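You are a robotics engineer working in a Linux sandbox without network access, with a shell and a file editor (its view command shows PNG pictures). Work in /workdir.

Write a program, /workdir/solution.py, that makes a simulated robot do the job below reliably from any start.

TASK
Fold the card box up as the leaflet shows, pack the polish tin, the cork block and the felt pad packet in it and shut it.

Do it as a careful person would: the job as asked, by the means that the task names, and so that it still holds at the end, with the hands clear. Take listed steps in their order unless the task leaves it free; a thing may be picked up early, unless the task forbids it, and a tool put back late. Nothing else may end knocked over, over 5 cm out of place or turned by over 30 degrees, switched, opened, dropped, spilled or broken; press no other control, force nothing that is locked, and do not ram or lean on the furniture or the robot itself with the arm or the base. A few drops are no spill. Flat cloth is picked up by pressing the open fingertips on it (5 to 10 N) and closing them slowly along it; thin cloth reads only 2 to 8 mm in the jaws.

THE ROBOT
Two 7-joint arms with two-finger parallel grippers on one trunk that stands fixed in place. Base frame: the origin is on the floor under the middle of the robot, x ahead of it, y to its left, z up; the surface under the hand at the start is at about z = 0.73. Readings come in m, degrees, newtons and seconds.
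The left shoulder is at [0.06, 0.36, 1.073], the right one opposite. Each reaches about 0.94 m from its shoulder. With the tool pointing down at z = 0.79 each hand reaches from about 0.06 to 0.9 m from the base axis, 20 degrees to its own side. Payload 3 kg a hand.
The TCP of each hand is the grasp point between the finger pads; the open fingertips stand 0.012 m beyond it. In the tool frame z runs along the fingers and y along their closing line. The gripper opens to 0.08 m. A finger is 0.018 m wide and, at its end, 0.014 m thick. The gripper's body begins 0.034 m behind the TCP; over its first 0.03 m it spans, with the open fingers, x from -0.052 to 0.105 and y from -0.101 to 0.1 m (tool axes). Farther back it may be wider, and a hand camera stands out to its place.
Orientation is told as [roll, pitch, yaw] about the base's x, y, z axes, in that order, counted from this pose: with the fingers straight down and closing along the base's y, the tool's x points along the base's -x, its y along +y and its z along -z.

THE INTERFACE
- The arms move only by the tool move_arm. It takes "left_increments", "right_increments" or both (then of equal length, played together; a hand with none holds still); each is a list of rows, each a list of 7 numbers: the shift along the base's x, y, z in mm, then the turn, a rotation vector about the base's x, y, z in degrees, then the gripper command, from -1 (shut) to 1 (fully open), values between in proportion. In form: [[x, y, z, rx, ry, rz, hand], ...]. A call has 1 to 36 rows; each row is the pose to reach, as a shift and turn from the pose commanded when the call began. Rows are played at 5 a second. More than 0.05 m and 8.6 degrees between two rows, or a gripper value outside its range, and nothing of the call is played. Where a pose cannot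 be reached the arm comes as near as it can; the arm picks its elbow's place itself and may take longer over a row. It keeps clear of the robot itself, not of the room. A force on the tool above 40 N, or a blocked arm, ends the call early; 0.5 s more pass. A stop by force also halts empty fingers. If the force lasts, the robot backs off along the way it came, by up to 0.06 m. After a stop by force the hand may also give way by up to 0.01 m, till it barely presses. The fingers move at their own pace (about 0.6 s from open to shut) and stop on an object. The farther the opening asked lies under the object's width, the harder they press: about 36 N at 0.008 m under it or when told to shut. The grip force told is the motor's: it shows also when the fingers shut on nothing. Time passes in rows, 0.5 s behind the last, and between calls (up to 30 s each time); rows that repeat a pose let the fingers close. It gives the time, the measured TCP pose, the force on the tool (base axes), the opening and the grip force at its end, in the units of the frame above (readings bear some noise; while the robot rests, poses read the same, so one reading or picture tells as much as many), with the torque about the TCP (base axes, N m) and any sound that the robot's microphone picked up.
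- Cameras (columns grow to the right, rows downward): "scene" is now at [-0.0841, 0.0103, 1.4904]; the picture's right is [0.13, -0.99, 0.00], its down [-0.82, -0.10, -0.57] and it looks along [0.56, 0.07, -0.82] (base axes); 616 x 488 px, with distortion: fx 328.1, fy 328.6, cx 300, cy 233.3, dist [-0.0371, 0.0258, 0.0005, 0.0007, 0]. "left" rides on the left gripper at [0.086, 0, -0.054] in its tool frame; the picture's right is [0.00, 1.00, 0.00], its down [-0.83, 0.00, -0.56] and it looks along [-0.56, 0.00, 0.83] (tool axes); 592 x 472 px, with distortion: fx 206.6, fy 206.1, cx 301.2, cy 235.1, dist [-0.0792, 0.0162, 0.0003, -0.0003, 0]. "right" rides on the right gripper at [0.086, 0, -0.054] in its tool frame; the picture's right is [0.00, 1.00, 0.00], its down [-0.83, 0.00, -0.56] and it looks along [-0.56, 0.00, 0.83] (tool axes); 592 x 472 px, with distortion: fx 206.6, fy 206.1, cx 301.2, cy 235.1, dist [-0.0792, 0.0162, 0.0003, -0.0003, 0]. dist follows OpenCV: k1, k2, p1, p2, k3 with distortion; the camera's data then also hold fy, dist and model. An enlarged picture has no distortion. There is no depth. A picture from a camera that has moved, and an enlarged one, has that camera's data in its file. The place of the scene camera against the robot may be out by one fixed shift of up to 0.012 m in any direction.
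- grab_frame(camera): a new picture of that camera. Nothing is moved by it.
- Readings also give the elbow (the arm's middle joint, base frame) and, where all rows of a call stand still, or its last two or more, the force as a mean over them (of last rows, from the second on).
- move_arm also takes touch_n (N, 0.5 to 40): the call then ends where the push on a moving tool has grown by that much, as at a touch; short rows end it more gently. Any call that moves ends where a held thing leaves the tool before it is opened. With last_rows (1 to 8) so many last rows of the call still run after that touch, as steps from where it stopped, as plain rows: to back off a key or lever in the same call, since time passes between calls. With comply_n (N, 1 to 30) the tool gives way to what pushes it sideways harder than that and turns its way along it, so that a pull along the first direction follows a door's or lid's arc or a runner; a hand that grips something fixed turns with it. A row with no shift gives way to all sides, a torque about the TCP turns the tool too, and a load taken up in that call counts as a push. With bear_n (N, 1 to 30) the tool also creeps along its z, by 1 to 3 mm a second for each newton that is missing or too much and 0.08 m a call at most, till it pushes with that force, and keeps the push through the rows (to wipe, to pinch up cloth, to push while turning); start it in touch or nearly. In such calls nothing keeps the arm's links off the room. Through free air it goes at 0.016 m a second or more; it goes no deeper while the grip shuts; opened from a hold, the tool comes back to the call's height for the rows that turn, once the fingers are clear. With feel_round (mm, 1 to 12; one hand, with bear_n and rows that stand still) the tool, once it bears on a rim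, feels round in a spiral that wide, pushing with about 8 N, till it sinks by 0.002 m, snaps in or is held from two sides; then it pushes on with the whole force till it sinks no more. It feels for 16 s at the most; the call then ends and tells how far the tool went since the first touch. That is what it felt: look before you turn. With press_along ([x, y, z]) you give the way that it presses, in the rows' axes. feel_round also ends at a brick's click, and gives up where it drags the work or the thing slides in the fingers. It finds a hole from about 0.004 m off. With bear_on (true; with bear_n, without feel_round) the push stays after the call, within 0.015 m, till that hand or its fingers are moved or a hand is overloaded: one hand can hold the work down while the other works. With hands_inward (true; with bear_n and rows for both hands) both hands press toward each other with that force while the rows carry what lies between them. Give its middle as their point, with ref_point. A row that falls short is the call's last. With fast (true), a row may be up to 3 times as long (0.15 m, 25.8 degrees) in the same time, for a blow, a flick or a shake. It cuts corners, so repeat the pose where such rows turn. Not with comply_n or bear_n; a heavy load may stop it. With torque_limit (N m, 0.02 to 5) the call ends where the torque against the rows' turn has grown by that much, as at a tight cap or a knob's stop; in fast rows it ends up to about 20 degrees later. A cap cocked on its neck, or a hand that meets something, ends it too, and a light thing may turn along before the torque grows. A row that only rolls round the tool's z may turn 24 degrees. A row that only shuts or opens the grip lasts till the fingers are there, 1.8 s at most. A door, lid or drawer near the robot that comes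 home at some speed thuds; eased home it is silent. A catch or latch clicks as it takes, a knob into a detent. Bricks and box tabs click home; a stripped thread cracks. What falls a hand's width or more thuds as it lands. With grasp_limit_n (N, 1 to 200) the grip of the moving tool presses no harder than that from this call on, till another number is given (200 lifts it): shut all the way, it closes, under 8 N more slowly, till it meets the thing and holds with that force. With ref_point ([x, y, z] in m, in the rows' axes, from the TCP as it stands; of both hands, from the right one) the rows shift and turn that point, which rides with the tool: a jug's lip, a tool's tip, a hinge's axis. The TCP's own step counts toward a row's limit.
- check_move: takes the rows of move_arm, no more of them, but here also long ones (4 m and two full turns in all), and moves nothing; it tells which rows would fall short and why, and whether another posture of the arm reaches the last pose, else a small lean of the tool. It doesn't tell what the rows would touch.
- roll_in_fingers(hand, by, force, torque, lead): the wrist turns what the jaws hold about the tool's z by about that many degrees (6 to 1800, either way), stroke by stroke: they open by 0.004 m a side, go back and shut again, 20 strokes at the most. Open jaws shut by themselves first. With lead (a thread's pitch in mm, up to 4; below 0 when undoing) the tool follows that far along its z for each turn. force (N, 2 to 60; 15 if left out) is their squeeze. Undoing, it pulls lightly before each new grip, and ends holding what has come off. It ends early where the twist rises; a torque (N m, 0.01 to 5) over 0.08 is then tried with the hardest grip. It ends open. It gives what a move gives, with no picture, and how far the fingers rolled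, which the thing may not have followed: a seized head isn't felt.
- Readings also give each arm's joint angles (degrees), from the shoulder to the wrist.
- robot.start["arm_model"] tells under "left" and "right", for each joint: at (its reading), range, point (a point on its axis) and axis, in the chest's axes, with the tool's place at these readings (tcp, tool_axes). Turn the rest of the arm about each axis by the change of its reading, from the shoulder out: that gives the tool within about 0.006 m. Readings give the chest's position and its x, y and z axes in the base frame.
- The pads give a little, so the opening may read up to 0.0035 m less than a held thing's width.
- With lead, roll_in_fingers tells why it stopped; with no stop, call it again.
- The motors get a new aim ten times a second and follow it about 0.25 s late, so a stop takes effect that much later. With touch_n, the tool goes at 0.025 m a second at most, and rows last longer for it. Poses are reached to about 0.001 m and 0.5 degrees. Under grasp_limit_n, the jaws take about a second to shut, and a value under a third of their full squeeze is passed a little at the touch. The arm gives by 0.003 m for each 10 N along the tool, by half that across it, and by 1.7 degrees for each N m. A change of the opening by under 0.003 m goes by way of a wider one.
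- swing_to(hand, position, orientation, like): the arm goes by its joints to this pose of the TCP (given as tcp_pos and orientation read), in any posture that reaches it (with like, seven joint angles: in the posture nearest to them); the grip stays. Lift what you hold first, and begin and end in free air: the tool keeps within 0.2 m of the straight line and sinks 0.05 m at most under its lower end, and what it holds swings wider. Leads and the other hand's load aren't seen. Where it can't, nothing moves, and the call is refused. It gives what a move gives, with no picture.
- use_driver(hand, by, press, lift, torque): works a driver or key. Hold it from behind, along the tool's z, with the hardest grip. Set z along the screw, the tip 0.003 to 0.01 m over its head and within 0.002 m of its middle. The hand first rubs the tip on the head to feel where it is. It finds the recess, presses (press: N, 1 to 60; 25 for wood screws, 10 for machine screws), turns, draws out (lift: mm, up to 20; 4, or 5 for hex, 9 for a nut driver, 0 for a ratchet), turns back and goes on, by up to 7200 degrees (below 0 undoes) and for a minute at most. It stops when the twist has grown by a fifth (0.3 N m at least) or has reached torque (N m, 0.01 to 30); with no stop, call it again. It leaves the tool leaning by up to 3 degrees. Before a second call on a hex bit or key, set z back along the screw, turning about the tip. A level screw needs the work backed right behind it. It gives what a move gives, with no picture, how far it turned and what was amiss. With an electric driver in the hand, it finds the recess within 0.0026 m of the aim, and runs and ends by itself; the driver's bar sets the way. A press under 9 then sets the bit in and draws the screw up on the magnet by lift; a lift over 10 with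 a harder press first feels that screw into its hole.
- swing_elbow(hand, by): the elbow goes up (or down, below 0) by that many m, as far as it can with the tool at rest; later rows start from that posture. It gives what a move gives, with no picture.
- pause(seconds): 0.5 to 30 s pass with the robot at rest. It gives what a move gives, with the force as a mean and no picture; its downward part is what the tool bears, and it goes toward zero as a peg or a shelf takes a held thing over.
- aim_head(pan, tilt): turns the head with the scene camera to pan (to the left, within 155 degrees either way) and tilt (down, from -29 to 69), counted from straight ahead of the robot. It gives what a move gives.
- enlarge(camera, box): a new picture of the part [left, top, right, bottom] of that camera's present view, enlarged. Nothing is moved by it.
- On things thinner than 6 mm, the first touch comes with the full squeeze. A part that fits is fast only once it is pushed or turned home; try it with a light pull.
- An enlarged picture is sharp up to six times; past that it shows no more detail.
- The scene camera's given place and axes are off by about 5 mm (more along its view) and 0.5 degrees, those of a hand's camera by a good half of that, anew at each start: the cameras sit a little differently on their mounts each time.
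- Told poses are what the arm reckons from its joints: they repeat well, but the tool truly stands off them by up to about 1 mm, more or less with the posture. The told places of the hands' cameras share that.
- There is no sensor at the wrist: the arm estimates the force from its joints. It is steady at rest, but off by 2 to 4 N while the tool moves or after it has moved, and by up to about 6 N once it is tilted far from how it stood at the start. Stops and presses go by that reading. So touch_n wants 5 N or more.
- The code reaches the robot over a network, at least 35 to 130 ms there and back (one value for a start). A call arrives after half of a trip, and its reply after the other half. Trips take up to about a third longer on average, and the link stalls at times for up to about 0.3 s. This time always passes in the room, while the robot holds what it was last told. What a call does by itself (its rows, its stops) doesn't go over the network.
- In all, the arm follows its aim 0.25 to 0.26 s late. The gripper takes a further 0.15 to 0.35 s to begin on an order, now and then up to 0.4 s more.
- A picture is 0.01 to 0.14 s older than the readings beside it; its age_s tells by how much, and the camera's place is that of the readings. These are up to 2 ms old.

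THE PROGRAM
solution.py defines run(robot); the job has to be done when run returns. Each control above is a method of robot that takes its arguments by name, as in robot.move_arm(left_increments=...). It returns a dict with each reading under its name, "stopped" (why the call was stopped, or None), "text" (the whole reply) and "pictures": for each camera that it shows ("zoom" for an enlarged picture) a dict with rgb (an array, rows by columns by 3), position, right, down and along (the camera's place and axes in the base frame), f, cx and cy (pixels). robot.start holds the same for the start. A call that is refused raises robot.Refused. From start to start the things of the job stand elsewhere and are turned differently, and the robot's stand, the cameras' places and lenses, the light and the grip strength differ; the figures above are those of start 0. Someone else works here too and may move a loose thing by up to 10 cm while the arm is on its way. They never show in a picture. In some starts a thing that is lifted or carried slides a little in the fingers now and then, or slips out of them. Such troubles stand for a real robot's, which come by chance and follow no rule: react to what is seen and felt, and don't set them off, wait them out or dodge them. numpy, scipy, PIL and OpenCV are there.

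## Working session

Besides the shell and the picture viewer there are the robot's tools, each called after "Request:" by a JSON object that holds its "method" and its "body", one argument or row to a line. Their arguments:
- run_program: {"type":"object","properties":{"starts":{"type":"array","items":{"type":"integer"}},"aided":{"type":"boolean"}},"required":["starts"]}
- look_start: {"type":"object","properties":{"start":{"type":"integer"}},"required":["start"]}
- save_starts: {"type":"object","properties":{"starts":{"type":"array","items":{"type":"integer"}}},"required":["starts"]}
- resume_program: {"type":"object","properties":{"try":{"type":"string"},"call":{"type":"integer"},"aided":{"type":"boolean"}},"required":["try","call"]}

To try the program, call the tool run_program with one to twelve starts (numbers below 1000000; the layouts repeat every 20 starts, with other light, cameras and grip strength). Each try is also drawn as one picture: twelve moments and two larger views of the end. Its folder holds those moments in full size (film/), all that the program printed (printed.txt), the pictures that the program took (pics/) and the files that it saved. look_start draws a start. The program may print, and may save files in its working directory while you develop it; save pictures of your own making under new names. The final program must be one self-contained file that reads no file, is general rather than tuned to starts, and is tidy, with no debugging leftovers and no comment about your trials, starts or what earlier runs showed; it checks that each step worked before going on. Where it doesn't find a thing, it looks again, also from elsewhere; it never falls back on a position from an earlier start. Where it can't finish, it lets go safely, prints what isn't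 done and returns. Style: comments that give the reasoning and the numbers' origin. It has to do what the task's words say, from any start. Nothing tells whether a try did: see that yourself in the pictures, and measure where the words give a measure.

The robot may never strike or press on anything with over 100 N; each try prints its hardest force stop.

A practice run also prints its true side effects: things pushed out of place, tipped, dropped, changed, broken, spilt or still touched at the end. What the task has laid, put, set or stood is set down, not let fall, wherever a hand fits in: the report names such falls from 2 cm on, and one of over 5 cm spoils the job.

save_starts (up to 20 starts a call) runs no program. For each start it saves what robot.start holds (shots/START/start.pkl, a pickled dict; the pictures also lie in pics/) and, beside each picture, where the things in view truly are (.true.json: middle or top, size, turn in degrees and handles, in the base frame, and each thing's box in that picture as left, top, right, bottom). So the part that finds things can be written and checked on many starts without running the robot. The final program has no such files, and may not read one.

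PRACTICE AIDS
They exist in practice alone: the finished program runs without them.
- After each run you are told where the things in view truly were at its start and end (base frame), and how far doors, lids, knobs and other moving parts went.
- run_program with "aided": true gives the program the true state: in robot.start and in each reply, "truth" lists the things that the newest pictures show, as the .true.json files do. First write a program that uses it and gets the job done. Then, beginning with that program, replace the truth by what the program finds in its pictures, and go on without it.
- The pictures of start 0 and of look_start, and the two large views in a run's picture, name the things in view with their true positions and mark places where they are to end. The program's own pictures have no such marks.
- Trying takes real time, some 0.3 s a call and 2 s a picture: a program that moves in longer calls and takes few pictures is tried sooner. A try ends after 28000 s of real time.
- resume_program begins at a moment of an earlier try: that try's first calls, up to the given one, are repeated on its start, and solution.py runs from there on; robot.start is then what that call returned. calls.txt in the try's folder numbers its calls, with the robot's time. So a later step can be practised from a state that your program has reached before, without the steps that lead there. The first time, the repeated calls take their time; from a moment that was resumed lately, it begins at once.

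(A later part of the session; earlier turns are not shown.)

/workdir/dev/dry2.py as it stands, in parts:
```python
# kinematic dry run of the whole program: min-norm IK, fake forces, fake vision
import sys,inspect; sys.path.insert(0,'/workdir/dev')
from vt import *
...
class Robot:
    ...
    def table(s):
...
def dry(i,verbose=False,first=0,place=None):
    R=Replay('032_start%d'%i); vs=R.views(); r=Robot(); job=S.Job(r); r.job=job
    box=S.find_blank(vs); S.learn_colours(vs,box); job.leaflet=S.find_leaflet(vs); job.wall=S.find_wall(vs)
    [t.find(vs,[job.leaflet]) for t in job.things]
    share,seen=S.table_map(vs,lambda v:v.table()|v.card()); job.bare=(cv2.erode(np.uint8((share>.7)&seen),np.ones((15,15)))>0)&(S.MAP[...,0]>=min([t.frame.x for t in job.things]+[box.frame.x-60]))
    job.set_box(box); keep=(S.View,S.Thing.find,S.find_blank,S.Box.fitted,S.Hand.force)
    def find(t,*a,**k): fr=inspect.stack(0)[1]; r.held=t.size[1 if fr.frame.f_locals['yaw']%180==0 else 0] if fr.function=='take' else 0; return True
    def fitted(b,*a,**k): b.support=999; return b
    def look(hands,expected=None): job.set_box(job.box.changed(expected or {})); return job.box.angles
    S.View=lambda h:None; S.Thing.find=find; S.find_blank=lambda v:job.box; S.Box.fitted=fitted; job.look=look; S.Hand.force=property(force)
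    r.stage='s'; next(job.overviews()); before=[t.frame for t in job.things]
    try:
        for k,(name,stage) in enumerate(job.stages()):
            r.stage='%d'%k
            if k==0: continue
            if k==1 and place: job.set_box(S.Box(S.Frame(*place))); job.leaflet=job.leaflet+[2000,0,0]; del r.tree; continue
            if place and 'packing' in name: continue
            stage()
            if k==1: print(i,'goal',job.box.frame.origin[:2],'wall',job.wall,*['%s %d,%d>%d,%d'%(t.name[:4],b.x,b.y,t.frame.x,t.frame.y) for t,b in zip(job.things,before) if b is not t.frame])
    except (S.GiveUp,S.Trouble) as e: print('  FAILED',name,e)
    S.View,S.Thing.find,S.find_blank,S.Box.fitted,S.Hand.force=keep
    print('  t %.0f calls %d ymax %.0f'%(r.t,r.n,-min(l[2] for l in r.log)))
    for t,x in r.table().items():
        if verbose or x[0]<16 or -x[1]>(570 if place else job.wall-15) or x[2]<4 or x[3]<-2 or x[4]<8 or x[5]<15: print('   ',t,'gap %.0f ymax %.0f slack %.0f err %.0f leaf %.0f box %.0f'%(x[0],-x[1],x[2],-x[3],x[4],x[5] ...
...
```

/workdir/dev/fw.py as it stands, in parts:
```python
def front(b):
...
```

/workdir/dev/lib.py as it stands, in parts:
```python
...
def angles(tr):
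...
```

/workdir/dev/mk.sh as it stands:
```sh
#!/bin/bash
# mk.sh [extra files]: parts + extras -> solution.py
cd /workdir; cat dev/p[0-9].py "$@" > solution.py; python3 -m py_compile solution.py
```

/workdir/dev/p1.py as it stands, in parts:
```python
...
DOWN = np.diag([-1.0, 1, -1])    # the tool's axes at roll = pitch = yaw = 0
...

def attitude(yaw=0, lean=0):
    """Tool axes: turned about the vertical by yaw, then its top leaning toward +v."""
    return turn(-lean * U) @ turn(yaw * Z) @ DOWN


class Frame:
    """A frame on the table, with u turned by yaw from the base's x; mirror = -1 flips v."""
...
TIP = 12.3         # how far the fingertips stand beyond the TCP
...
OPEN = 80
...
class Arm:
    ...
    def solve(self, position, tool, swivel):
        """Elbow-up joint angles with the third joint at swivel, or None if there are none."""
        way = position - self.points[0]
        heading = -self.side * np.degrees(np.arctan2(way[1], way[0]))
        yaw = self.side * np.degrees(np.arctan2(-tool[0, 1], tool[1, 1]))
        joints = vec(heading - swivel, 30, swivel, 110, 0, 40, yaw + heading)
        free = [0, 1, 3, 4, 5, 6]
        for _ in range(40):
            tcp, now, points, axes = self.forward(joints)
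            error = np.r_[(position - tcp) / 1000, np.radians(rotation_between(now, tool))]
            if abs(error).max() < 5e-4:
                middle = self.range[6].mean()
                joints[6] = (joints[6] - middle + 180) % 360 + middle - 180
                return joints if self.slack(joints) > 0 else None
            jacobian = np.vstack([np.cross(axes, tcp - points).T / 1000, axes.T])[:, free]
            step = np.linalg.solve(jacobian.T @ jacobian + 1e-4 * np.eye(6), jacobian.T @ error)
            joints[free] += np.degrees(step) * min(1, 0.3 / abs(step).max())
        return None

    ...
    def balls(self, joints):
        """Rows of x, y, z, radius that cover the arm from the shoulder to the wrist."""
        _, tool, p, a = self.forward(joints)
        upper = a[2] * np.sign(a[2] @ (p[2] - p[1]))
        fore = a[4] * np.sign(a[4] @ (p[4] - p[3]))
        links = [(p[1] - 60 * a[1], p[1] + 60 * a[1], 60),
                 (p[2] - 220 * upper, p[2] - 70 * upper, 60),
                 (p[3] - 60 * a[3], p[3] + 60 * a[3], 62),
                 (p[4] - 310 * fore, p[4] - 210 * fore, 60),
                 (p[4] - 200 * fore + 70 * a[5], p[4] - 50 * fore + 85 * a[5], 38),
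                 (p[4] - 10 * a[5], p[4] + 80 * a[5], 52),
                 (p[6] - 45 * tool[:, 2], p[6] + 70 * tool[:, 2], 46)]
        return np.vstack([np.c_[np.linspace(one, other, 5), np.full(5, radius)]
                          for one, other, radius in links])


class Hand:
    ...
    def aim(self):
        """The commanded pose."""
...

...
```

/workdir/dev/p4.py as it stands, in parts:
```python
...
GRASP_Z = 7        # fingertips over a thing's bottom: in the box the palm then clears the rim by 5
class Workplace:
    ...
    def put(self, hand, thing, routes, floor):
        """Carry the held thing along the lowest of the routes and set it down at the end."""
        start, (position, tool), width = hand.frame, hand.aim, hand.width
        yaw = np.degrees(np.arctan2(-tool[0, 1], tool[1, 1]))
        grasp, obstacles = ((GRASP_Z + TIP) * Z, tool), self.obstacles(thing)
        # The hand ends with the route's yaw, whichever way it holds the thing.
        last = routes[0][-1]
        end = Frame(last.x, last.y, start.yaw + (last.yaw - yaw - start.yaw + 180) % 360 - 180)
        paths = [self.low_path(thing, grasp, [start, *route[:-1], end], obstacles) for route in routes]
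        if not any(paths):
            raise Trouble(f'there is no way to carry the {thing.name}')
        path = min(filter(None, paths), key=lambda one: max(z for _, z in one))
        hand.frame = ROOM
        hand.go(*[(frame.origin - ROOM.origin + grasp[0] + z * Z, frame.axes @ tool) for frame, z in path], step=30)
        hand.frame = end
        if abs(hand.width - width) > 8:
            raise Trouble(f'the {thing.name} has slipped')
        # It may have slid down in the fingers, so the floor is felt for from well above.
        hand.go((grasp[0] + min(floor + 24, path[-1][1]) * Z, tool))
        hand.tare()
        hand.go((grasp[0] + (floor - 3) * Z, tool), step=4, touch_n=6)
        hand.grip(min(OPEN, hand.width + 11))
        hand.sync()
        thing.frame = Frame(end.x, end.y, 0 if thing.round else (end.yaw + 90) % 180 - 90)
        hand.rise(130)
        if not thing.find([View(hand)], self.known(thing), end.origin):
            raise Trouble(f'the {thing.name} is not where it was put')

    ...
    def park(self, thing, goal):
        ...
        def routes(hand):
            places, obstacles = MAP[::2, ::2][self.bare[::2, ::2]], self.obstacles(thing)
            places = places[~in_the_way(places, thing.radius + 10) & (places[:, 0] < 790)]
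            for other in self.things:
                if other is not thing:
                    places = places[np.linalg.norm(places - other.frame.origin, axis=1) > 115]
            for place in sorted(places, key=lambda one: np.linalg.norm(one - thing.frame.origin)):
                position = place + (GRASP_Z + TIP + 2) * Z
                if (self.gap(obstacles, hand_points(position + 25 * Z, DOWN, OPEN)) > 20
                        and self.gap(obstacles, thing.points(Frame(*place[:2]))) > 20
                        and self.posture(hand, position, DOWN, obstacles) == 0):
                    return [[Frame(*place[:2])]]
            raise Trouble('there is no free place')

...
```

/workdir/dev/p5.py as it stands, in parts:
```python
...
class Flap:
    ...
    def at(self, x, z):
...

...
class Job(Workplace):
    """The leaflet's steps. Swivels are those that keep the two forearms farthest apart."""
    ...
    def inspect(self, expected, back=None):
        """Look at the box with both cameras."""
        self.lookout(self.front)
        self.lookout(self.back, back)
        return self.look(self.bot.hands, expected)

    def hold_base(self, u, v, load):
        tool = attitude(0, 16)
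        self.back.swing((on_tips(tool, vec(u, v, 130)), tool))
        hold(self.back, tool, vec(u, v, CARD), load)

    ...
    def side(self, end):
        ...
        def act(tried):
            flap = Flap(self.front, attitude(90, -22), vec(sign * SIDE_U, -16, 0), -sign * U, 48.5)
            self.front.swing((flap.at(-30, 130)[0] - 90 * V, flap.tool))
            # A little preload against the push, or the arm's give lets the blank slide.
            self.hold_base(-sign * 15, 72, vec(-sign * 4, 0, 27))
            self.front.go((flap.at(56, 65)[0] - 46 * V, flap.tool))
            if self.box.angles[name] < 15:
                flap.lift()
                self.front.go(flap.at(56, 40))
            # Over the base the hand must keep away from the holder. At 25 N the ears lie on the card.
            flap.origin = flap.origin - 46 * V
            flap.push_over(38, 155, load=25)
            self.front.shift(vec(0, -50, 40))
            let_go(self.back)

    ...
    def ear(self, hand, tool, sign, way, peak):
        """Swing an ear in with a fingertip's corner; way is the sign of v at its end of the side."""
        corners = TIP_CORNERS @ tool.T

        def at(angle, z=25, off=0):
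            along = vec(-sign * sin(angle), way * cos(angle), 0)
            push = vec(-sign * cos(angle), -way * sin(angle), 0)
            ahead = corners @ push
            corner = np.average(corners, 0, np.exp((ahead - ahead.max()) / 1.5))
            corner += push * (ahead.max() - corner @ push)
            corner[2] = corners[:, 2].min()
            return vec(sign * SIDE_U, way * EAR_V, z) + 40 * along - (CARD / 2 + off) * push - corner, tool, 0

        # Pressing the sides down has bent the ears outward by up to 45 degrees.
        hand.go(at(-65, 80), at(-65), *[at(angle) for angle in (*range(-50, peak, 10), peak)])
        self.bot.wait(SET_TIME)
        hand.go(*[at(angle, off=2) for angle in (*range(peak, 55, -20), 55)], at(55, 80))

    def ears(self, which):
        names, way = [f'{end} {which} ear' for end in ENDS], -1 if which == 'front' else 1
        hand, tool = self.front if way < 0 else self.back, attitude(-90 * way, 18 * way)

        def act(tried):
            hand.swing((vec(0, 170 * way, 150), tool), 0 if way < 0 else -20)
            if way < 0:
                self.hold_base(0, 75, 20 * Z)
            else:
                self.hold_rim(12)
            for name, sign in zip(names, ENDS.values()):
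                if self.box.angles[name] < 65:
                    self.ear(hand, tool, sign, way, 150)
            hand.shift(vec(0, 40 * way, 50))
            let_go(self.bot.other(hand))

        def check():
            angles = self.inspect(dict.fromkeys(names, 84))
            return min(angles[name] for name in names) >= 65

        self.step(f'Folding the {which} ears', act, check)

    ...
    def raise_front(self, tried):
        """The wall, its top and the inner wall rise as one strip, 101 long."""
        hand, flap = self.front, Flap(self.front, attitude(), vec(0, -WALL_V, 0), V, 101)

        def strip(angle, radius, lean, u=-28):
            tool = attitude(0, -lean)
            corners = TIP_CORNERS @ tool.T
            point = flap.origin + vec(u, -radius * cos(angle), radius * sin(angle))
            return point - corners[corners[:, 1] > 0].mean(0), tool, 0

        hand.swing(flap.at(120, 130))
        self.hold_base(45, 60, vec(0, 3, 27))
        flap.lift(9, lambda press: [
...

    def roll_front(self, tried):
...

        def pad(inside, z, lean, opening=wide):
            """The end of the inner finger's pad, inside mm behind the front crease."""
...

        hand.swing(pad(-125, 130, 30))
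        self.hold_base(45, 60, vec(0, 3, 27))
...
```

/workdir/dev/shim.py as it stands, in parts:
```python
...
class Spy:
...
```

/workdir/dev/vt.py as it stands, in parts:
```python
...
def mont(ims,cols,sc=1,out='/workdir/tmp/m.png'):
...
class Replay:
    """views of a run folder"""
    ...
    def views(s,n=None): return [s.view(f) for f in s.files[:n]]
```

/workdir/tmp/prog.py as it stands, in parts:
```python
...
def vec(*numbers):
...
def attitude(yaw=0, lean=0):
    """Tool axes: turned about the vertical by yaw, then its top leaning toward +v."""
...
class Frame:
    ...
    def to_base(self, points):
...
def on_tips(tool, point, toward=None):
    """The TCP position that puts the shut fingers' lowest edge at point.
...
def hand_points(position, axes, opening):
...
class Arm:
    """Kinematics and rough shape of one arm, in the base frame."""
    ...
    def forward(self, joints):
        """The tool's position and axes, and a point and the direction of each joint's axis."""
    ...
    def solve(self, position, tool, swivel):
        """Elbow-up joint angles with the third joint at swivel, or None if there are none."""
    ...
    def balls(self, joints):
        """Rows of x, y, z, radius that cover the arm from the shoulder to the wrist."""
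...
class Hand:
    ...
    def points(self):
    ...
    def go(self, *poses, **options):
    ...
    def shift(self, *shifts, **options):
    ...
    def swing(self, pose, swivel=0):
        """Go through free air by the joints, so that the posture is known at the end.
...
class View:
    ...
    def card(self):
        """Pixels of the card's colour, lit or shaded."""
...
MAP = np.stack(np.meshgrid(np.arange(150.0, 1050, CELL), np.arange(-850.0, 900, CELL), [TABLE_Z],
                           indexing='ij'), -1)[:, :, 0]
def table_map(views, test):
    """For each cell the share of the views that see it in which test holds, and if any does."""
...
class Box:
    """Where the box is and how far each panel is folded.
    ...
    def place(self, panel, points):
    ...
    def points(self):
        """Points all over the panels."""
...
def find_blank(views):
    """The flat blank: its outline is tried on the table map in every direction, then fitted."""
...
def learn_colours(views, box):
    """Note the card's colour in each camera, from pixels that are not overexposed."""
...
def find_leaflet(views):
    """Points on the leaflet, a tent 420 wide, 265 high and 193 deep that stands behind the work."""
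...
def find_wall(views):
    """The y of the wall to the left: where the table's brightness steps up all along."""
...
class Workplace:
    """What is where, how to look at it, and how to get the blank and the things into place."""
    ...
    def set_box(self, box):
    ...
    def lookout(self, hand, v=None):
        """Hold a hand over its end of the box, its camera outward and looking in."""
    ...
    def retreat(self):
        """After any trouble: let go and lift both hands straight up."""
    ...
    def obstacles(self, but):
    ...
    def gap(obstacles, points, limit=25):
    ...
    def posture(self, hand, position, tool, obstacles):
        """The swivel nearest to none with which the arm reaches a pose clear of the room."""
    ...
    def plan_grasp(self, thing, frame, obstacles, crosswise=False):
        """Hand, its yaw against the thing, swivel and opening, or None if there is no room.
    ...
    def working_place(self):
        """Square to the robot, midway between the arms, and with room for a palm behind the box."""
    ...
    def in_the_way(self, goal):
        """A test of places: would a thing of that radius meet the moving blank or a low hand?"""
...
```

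```bash
cd /workdir; python3 - <<'E'
p='dev/p5.py'; s=open(p).read()
s=s.replace("self.back.swing((on_tips(tool, vec(u, v, 130)), tool))","self.back.swing((on_tips(tool, vec(u, v, 130)), tool), 25)")
s=s.replace("""            self.front.swing((flap.at(-30, 130)[0] - 90 * V, flap.tool))
""","""            self.front.swing(clear)
""").replace("""-sign * U, 48.5)
""","""-sign * U, 48.5)
            clear = (vec(0, -115, 135), flap.tool)
""").replace("""            self.front.shift(vec(0, -50, 40))
""","""            self.front.go(clear)
""")
s=s.replace("self.front.go((flap.at(56, 65)[0] - 46 * V, flap.tool))","self.front.go((flap.at(56, 60)[0] - 20 * V, flap.tool))")
s=s.replace("hand.go(at(-65, 80), at(-65),","hand.go(at(-65, 60), at(-65),").replace("at(55, 80))","at(55, 60))")
s=s.replace("attitude(-90 * way, 18 * way)","attitude(-90 * way, -10 if way < 0 else 18)")
s=s.replace("hand.shift(vec(0, 40 * way, 50))","hand.go((vec(0, 170 * way, 150), tool))")
s=s.replace("hand.swing(flap.at(120, 130))","hand.swing(flap.at(120, 130), -20)").replace("hand.swing(pad(-125, 130, 30))","hand.swing(pad(-125, 130, 30), -20)")
open(p,'w').write(s)
E
python3 dev/dry2.py "[(530,-110,0,1),(530,110,0,-1),(402,-110,0,1),(402,110,0,-1)]" & python3 dev/dry2.py "[1,3,8,10,13,14,15,16]" > tmp/o4.txt; wait; cat tmp/o4.txt
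```

```text
(530, -110, 0, 1)
  t 441 calls 213 ymax 518
    13:shut gap -0 ymax 475 slack 37 err 0 leaf 2088 box 99
(530, 110, 0, -1)
  t 441 calls 213 ymax 518
    13:shut gap -0 ymax 493 slack 37 err 0 leaf 2083 box 99
(402, -110, 0, 1)
  t 441 calls 213 ymax 537
    4:ears gap 22 ymax 475 slack 3 err 0 leaf 2084 box 99
    8:wing gap 13 ymax 473 slack 4 err 0 leaf 2081 box 99
    13:shut gap -0 ymax 472 slack 16 err 0 leaf 2192 box 99
(402, 110, 0, -1)
  t 441 calls 213 ymax 518
    3:side gap 13 ymax 477 slack 7 err 0 leaf 2199 box 99
    4:ears gap 22 ymax 480 slack 3 err 0 leaf 2091 box 99
    13:shut gap -0 ymax 480 slack 16 err 0 leaf 2183 box 99
1 goal [530. 110.] wall 705.0 cork 661,-219>660,-370
  t 561 calls 277 ymax 602
    12:inspect/lookout* gap -3 ymax 494 slack 18 err -0 leaf 285 box 72
    13:shut gap -0 ymax 493 slack 37 err 0 leaf 276 box 99
3 goal [530. 110.] wall 705.0 cork 697,-84>760,-80
  t 560 calls 277 ymax 622
    12:inspect/lookout* gap -3 ymax 494 slack 18 err -0 leaf 305 box 72
    13:shut gap -0 ymax 493 slack 37 err 0 leaf 281 box 99
Moving the cork block: there is no room to grasp the cork block
Moving the cork block: there is no room to grasp the cork block
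Moving the cork block: there is no room to grasp the cork block
Moving the cork block: there is no room to grasp the cork block
Moving the cork block: there is no room to grasp the cork block
  FAILED making room the cork block could not be moved
  t 74 calls 45 ymax 518
10 goal [ 530. -110.] wall 650.0 cork 516,-258>760,-360
  t 559 calls 277 ymax 518
    13:shut gap -0 ymax 475 slack 37 err 0 leaf 287 box 99
13 goal [ 475. -110.] wall 750.0 cork 623,-240>700,-240 poli 500,-190>690,-110
  t 580 calls 290 ymax 658
    13:shut gap -0 ymax 474 slack 28 err 0 leaf 222 box 99
14 goal [ 530. -110.] wall 595.0 felt 618,305>640,400 poli 549,-355>670,-400
  t 573 calls 289 ymax 528
    13:shut gap -0 ymax 475 slack 37 err 0 leaf 263 box 99
  FAILED making room the cork block could not be moved
  t 86 calls 60 ymax 518
  FAILED making room the felt pad packet could not be moved
  t 86 calls 60 ymax 518
```

```bash
cd /workdir; python3 - <<'E'
p='dev/p5.py'; s=open(p).read()
s=s.replace("""        self.lookout(self.front)
        self.lookout(self.back, back)
""","""        self.lookout(self.back, back)
        self.lookout(self.front)
""")
open(p,'w').write(s)
E
cat > tmp/pk.py <<'E'
import sys; sys.path.insert(0,'/workdir/dev')
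from dry2 import *
ims=[]
for i in eval(sys.argv[1]):
    R=Replay('032_start%d'%i); vs=R.views(); r=Robot(); job=S.Job(r); r.job=job
    box=S.find_blank(vs); S.learn_colours(vs,box); job.leaflet=S.find_leaflet(vs); job.wall=S.find_wall(vs)
    [t.find(vs,[job.leaflet]) for t in job.things]
    share,seen=S.table_map(vs,lambda v:v.table()|v.card()); job.bare=(cv2.erode(np.uint8((share>.7)&seen),np.ones((15,15)))>0)&(S.MAP[...,0]>=min([t.frame.x for t in job.things]+[box.frame.x-60]))
    job.set_box(box); goal=job.working_place(); w=job.in_the_way(goal)
    im=np.zeros((*S.MAP.shape[:2],3),'u1'); im[job.bare]=70; im[w(S.MAP.reshape(-1,3),0).reshape(im.shape[:2])]+=np.uint8([0,0,60])
    im=cv2.resize(im,None,fx=2.5,fy=2.5,interpolation=0)
    def put(P,c):
        for p in P: cv2.circle(im,(int((p[1]+850)/2),int((p[0]-150)/2)),0,c,-1)
    put(box.points(),(0,160,220)); put(S.Box(goal).points()[::3],(0,255,0)); put(job.leaflet[job.leaflet[:,2]<800],(255,255,255))
    for t in job.things: put(t.points(),(255,100,100)); print(i,t.name,t.frame.origin[:2],round(t.frame.yaw),w(t.frame.origin,t.radius),(lambda p:p and (p[0].name,*p[1:]))(job.plan_grasp(t,t.frame,job.obstacles(t),True)))
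    ims.append(im[::-1,::-1][:,150:-150])
mont(ims,3,.85)
E
python3 tmp/pk.py "[8,15,16]"
```

```text
8 cork block [ 394.2 -182. ] 84 True None
8 felt pad packet [638.  409.5] -64 False ('left', 90, 0, 80)
8 polish tin [ 460.  -390.5] 0 False ('right', 0, 0, 80)
15 cork block [ 661.8 -299.5] 88 True ('right', -90, 0, 80)
15 felt pad packet [799.5 468.8] -45 False ('left', 0, -20, 80)
15 polish tin [ 493.5 -201. ] 0 True ('right', 0, 0, 80)
16 cork block [ 741.8 -367.8] 64 False ('right', -90, 0, 80)
16 felt pad packet [674.5 332.5] -58 True ('left', 90, 0, 80)
16 polish tin [ 511.2 -368.5] 0 True ('right', 0, 0, 80)
```

View /workdir/tmp/m.png

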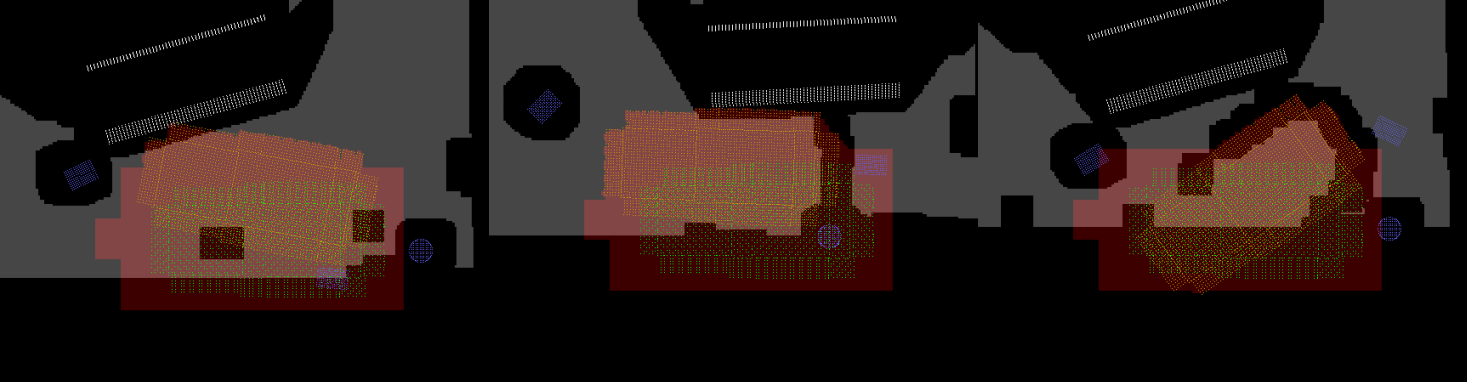

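```bash
cd /workdir; cat >> tmp/pk.py <<'E'
    
E
cat > tmp/pk2.py <<'E'
import sys; sys.path.insert(0,'/workdir/dev')
from dry2 import *
def mk(i):
    R=Replay('032_start%d'%i); vs=R.views(); r=Robot(); job=S.Job(r); r.job=job
    box=S.find_blank(vs); S.learn_colours(vs,box); job.leaflet=S.find_leaflet(vs); job.wall=S.find_wall(vs)
    [t.find(vs,[job.leaflet]) for t in job.things]
    share,seen=S.table_map(vs,lambda v:v.table()|v.card()); job.bare=(cv2.erode(np.uint8((share>.7)&seen),np.ones((15,15)))>0)&(S.MAP[...,0]>=min([t.frame.x for t in job.things]+[box.frame.x-60]))
    job.set_box(box); return job
job=mk(8); t=job.things[0]; ob=job.obstacles(t); print('wall',job.wall)
for hand in job.bot.hands:
  for yaw in (0,180,90,-90):
    p,tool=t.frame.to_base((S.GRASP_Z+S.TIP)*S.Z),S.attitude(t.frame.yaw+yaw)
    q=hand.arm.solve(p,tool,0); print(hand.name,yaw,job.gap(ob,S.hand_points(p+2*S.Z,tool,80)),q,job.posture(hand,p,tool,ob),hand.arm.solve(p+160*S.Z,tool,0))
E
python3 tmp/pk2.py; python3 - <<'E'
import sys; sys.path.insert(0,'/workdir/dev')
import dry2
from dry2 import *
put=S.Workplace.put
def p2(s,hand,thing,routes,floor):
    put(s,hand,thing,routes,floor); g=s.working_place(); print(thing.name,thing.frame.origin,round(thing.frame.yaw),s.in_the_way(g)(thing.frame.origin,thing.radius),s.plan_grasp(thing,thing.frame,s.obstacles(thing)))
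S.Workplace.put=p2
dry(15);dry(16)
E
```

```text
wall 645.0
left 0 6.2045342604992415 None None None
left 180 6.2045342604992415 [ 58.3  44.2   0.  104.7  -0.   31.1 -37.6] None [ 58.3  26.1   0.  107.3  -0.   46.5 -37.6]
left 90 25 [  58.3   44.2    0.   104.7   -0.    31.1 -127.6] None [  58.3   26.1    0.   107.3   -0.    46.6 -127.7]
left -90 25 [ 58.3  44.2   0.  104.7  -0.   31.1  52.4] None [ 58.3  26.1   0.  107.3  -0.   46.5  52.4]
right 0 6.2045342604992415 [ 28.   21.6   0.  156.2  -0.    2.3 -55.9] None [ 28.  -11.5   0.  159.7  -0.   31.8 -56. ]
right 180 6.2045342604992415 None None None
right 90 25 [  28.    21.6    0.   156.1   -0.     2.3 -145.9] None [  28.   -11.5    0.   159.6   -0.    31.8 -146. ]
right -90 25 [ 28.   21.6   0.  156.2  -0.    2.3  34.1] None [ 28.  -11.5   0.  159.7  -0.   31.8  34. ]
cork block [ 760. -300.  730.] -90 False None
cork block [ 760. -300.  730.] -90 False None
cork block [ 760. -300.  730.] -90 False None
cork block [ 760. -300.  730.] -90 False None
cork block [ 760. -300.  730.] -90 False None
  FAILED making room the cork block could not be moved
  t 86 calls 60 ymax 518
felt pad packet [760. 340. 730.] -90 False None
felt pad packet [760. 340. 730.] -90 False None
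felt pad packet [760. 340. 730.] -90 False None
felt pad packet [760. 340. 730.] -90 False None
felt pad packet [760. 340. 730.] -90 False None
  FAILED making room the felt pad packet could not be moved
  t 86 calls 60 ymax 518
```

```bash
cd /workdir; cat >> tmp/pk2.py <<'E'
for h in job.bot.hands: print(h.arm.range.T, h.arm.points[0])
h=job.bot.right
for x,y in((394,-182),(361,-336),(300,-360),(760,-300)):
  for z in (749,830,910): print(x,y,z,h.arm.solve(S.vec(x,y,z),S.DOWN,0))
p,tool=t.frame.to_base((S.GRASP_Z+S.TIP)*S.Z),S.attitude(t.frame.yaw)
b=h.arm.balls(h.arm.solve(p,tool,0)); print(np.c_[b,ob.query(b[:,:3])[0]-b[:,3]][::4])
E
python3 tmp/pk2.py | tail -28
```

```text
right 180 6.2045342604992415 None None None
right 90 25 [  28.    21.6    0.   156.1   -0.     2.3 -145.9] None [  28.   -11.5    0.   159.6   -0.    31.8 -146. ]
right -90 25 [ 28.   21.6   0.  156.2  -0.    2.3  34.1] None [ 28.  -11.5   0.  159.7  -0.   31.8  34. ]
[[-164.  -99. -164.    6. -164.  -33. -209.]
 [ 164.   99.  164.  174.  164.  179.  119.]] [  60.1  360.  1073.1]
[[-164.  -99. -164.    6. -164.  -33. -209.]
 [ 164.   99.  164.  174.  164.  179.  119.]] [  59.9 -360.  1073.1]
394 -182 749 [ 28.1  21.6   0.  156.2  -0.    2.2  28.1]
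394 -182 830 [ 28.1   3.9   0.  159.8  -0.   16.2  28.1]
394 -182 910 [ 28.1 -11.6   0.  159.7  -0.   31.9  28.1]
361 -336 749 [  4.6  18.4   0.  168.5   0.   -6.9   4.5]
361 -336 830 [  4.6  -5.3   0.  173.2  -0.   12.    4.6]
361 -336 910 [  4.6 -26.2   0.  173.   -0.   33.2   4.6]
300 -360 749 None
300 -360 830 None
300 -360 910 None
760 -300 749 [ 4.9 53.4  0.  86.2 -0.  40.4  4.9]
760 -300 830 [ 4.9 44.2  0.  89.5 -0.  46.4  4.9]
760 -300 910 [ 4.9 36.8  0.  89.3 -0.  53.9  4.9]
[[  88.1 -413.  1073.1   60.   413.1]
 [  31.7 -307.  1073.1   60.   461.5]
 [ 127.7 -324.  1267.    60.   543.8]
 [ 230.3 -269.4 1336.6   62.   569.1]
 [ 306.5 -228.8 1241.    60.   462.6]
 [ 276.6 -165.5 1156.    38.   412.7]
 [ 274.7 -149.4 1006.1   38.   278.6]
 [ 289.4 -172.8  956.2   52.   212.2]
 [ 394.1 -182.2  836.6   46.    64. ]]
```

```bash
cd /workdir; cat dev/caps.py | head -30; python3 - <<'E'
import sys; sys.path.insert(0,'/workdir/dev')
from vt import *
for i in (0,8,18):
    a=S.Arm('right',pickle.load(open(f'/workdir/shots/{i}/start.pkl','rb'))); t,R,P,A=a.forward(a.rest); print((P[4:]-t)@R)
E
```

```text
import sys; sys.path.insert(0,'/workdir/dev')
from kin import *
def seg(a,b,r,n=5): return [(*(a+(b-a)*t),r) for t in np.linspace(0,1,n)]
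def spheres(arm,q):
    t,R,P,A=arm.fk(q); up=-A[2]; fo=-A[4]
    if fo@(P[4]-P[3])<0: fo=-fo
    S=seg(P[1]-60*A[1],P[1]+60*A[1],60,3)+seg(P[2]-220*up,P[2]-70*up,60,4)+seg(P[3]-60*A[3],P[3]+60*A[3],62,4)
    S+=seg(P[4]-310*fo,P[4]-210*fo,60,4)+seg(P[4]-200*fo+70*A[5],P[4]-50*fo+85*A[5],38,6)+seg(P[4]-10*A[5],P[4]+80*A[5],52,4)
    z=R[:,2]; S+=seg(P[6]-z*45,P[6]+z*70,46,5)
    S+=seg(t-z*72-R[:,1]*72,t-z*72+R[:,1]*72,37,6)+[(*(t+R@[88,0,-66]),24),(*(t+R@[55,0,-88]),18),(*(t+R@[-38,0,-65]),20)]
    return np.array(S)
def gap(a,b,n=None):
    d=np.linalg.norm(a[:,None,:3]-b[None,:,:3],axis=2)-a[:,None,3]-b[None,:,3]
    d[-9:,-9:]=999
    return d.min()
AL,AR=Arm('left'),Arm('right')
if __name__=='__main__':
    print(gap(spheres(AL,np.array([-81.7, 24.8, 77.1, 168.4, -18.2, 7.4, -75.1])),spheres(AR,np.array([68.6, 58.0, -21.9, 85.2, 46.0, 35.8, -71.0]))))
    for q in ([-75.8, 30.6, 64.8, 143.8, 22.4, 32.0, -120.7],[-56.5, 68.8, 77.6, 140.8, 23.2, 7.2, -21.8]):
        s=spheres(AL,np.array(q)); print((s[:,1]+s[:,3]).round())
    t,R,P,A=AL.fk(AL.at); print(P,t,A)
[[  86.7  -14.6 -207. ]
 [  86.7  -14.6 -207. ]
 [  -0.    -0.  -100. ]]
[[  88.     1.8 -207. ]
 [  88.     1.8 -207. ]
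 [  -0.1   -0.  -100. ]]
[[  88.     0.7 -207. ]
 [  88.     0.7 -207. ]
 [   0.1   -0.1 -100. ]]
```

```bash
cd /workdir; python3 - <<'E'
p='dev/p1.py'; s=open(p).read()
s=s.replace("(p[6] - 45 * tool[:, 2], p[6] + 70 * tool[:, 2], 46)]","(p[6] - 140 * tool[:, 2], p[6] - 25 * tool[:, 2], 46)]")
s=s.replace('''def attitude(yaw=0, lean=0):''','''def yaw_of(tool):
    return np.degrees(np.arctan2(-tool[0, 1], tool[1, 1]))


def attitude(yaw=0, lean=0):''')
s=s.replace("yaw = self.side * np.degrees(np.arctan2(-tool[0, 1], tool[1, 1]))","yaw = self.side * yaw_of(tool)")
open(p,'w').write(s)
p='dev/p4.py'; s=open(p).read()
s=s.replace("""        yaw = np.degrees(np.arctan2(-tool[0, 1], tool[1, 1]))
""","").replace("start.yaw + (last.yaw - yaw - start.yaw + 180) % 360 - 180)","start.yaw + (last.yaw - yaw_of(tool) - start.yaw + 180) % 360 - 180)")
s=s.replace("""                position = place + (GRASP_Z + TIP + 2) * Z
                if (self.gap(obstacles, hand_points(position + 25 * Z, DOWN, OPEN)) > 20
                        and self.gap(obstacles, thing.points(Frame(*place[:2]))) > 20
                        and self.posture(hand, position, DOWN, obstacles) == 0):
""","""                position, lying = place + (GRASP_Z + TIP + 2) * Z, Frame(*place[:2], yaw_of(hand.aim[1]))
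                if (self.gap(obstacles, hand_points(position + 25 * Z, DOWN, OPEN)) > 20
                        and self.gap(obstacles, thing.points(lying)) > 20
                        and self.posture(hand, position, DOWN, obstacles) == 0
                        and self.plan_grasp(thing, lying, obstacles)):
""")
open(p,'w').write(s)
E
python3 dev/dry2.py "[(530,-110,0,1),(530,110,0,-1),(402,-110,0,1),(402,110,0,-1),0,5,6]" & python3 dev/dry2.py "[1,2,3,8,10,13,14,15,16]" > tmp/o4.txt; wait; cat tmp/o4.txt
```

```text
(530, -110, 0, 1)
  t 441 calls 213 ymax 518
(530, 110, 0, -1)
  t 441 calls 213 ymax 518
(402, -110, 0, 1)
  t 441 calls 213 ymax 537
    4:ears gap 43 ymax 475 slack 3 err 0 leaf 2091 box 99
    8:wing gap 13 ymax 473 slack 4 err 0 leaf 2089 box 99
(402, 110, 0, -1)
  t 441 calls 213 ymax 518
    3:side gap 13 ymax 477 slack 7 err 0 leaf 2202 box 99
    4:ears gap 46 ymax 480 slack 3 err 0 leaf 2099 box 99
0 goal [ 405. -110.] wall 645.0 cork 361,-336>380,-410
  t 558 calls 278 ymax 604
    1:park/take* gap 395 ymax 495 slack 1 err -0 leaf 319 box 99
    1:park/take gap 426 ymax 495 slack 1 err 0 leaf 399 box 99
    4:ears gap 44 ymax 475 slack 3 err 0 leaf 208 box 99
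    8:wing gap 14 ymax 472 slack 4 err 0 leaf 178 box 99
5 goal [ 400. -110.] wall 600.0 poli 473,-337>410,-400
  t 554 calls 277 ymax 538
    4:ears gap 43 ymax 475 slack 3 err 0 leaf 174 box 99
    8:wing gap 13 ymax 474 slack 4 err 0 leaf 32 box 99
6 goal [405. 110.] wall 650.0 felt 416,340>500,410 poli 398,-283>540,-370
  t 581 calls 290 ymax 544
    3:side gap 13 ymax 477 slack 7 err 0 leaf 283 box 99
    4:ears gap 47 ymax 480 slack 3 err 0 leaf 139 box 99
1 goal [530. 110.] wall 705.0 cork 661,-219>660,-370
  t 561 calls 277 ymax 602
2 goal [ 530. -110.] wall 755.0 cork 675,-194>760,-260
  t 559 calls 278 ymax 707
3 goal [530. 110.] wall 705.0 cork 697,-84>760,-80
  t 560 calls 277 ymax 622
8 goal [ 485. -110.] wall 645.0 cork 394,-182>580,-410
  t 558 calls 277 ymax 534
10 goal [ 530. -110.] wall 650.0 cork 516,-258>760,-370
  t 560 calls 277 ymax 518
13 goal [ 475. -110.] wall 750.0 cork 623,-240>700,-240 poli 500,-190>690,-110
  t 580 calls 290 ymax 658
14 goal [ 530. -110.] wall 595.0 felt 618,305>640,400 poli 549,-355>670,-400
  t 573 calls 289 ymax 528
15 goal [ 530. -110.] wall 600.0 cork 661,-299>660,-410 poli 493,-201>540,-440
  t 577 calls 289 ymax 573
16 goal [ 530. -110.] wall 650.0 felt 674,332>760,350 poli 511,-368>590,-400
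  t 576 calls 289 ymax 518
```

```bash
cd /workdir; head -8 runs/032_start0/calls.txt | cut -c1-150; head -8 runs/032_start0/log.txt | cut -c1-200
cat > dev/wrap.py <<'E'


import base64,zlib,time as _time
RESUME=None
def _state(job,robot):
    return dict(box=job.box,things=[t.frame and (t.frame.x,t.frame.y,t.frame.yaw) for t in job.things],leaflet=None if job.leaflet is None else np.float32(job.leaflet),wall=job.wall,bare=job.bare,
        hands=[(h.table_error,h.mount,h.card_colour,h.opening) for h in job.bot.hands],model=robot.start['arm_model'],n=robot.n)
def run(robot):
    robot=Spy(robot); first=0
    if RESUME:
        first,st=pickle.loads(zlib.decompress(base64.b64decode(RESUME))); robot.start=dict(robot.start); robot.start['arm_model']=st['model']; robot.n=st['n']
    job=Job(robot)
    if RESUME:
        job.leaflet,job.wall,job.bare=np.float64(st['leaflet']),st['wall'],st['bare']; job.set_box(Box(Frame(*st['box'][0]),st['box'][1]))
        for t,f in zip(job.things,st['things']): t.frame=Frame(*f)
        for h,x in zip(job.bot.hands,st['hands']): h.table_error,h.mount,h.card_colour,h.opening=x
    look=job.look
    def look2(hands,expected=None):
        try: return look(hands,expected)
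        finally:
            b=job.box; robot.log.write('   LOOK %.1f,%.1f,y%.1f n%d %s\n'%(b.frame.x,b.frame.y,b.frame.yaw,getattr(b,'support',0),' '.join('%s=%.0f'%(''.join(w[0] for w in k.split()) if ' ' in k else k,a) for k,a in b.angles.items() if abs(a)>.5)))
    job.look=look2
    stages=job.stages()
    for number,(name,stage) in list(enumerate(stages))[first:LAST]:
        st=_state(job,robot); b=job.box; st['box']=b and ((b.frame.x,b.frame.y,b.frame.yaw,b.frame.mirror),dict(b.angles))
        pickle.dump(st,open('state%d.pkl'%number,'wb'))
        robot.log.write('== %d %s cpu %.0f  table %s mounts %s\n'%(number,name,_time.process_time(),[round(h.table_error,1) for h in job.bot.hands],[h.mount for h in job.bot.hands] if number==2 else ''))
        try: stage()
        except (GiveUp,Trouble) as reason:
            print('Stopped:',name,reason); job.retreat(); return
    print('done')
LAST=99
E
cat > dev/d.sh <<'E'
#!/bin/bash
# d.sh [last stage] [run folder, first stage]: dev build, optionally to resume
cd /workdir
python3 - "$@" <<'P'
import sys,pickle,zlib,base64,glob
a=sys.argv[1:]; out='LAST=%s\n'%(a[0] if a else 99)
if len(a)>1:
    d=glob.glob('runs/'+a[1]+'*')[0]; st=pickle.load(open(f'{d}/state{a[2]}.pkl','rb')); print('resume',d,'call',st['n'])
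    out+='RESUME=%r\n'%base64.b64encode(zlib.compress(pickle.dumps((int(a[2]),st))))
open('tmp/opts.py','w').write(out)
P
dev/mk.sh dev/shim.py dev/wrap.py tmp/opts.py
E
chmod +x dev/d.sh; dev/d.sh
```

```text
1 2.5 s move_arm
2 2.6 s grab_frame
3 2.7 s grab_frame
4 4.9 s move_arm
5 5.0 s grab_frame
6 5.1 s grab_frame
7 6.6 s move_arm
8 7.4 s move_arm
1 2s move  L(400,229,379.6) R(401,-230,379.8) F 1,2,-1|-2,-1,0  box=466,-38,y-1,t0 poli=607,-302,740,y137,t0 cork=368,-333,739,y13,t0 felt=453,500,740,y62,t0
2 2s grab  
3 2s grab  
4 5s move  L(569,260,360.7) R(570,-259,360.4) F 1,1,1|0,0,1  
5 5s grab  
6 5s grab  
7 7s move  L(570,260,380.0) F 0,1,0|0,0,1  
8 7s move  L(570,260,360.1) F 2,0,1|-1,0,1  
```

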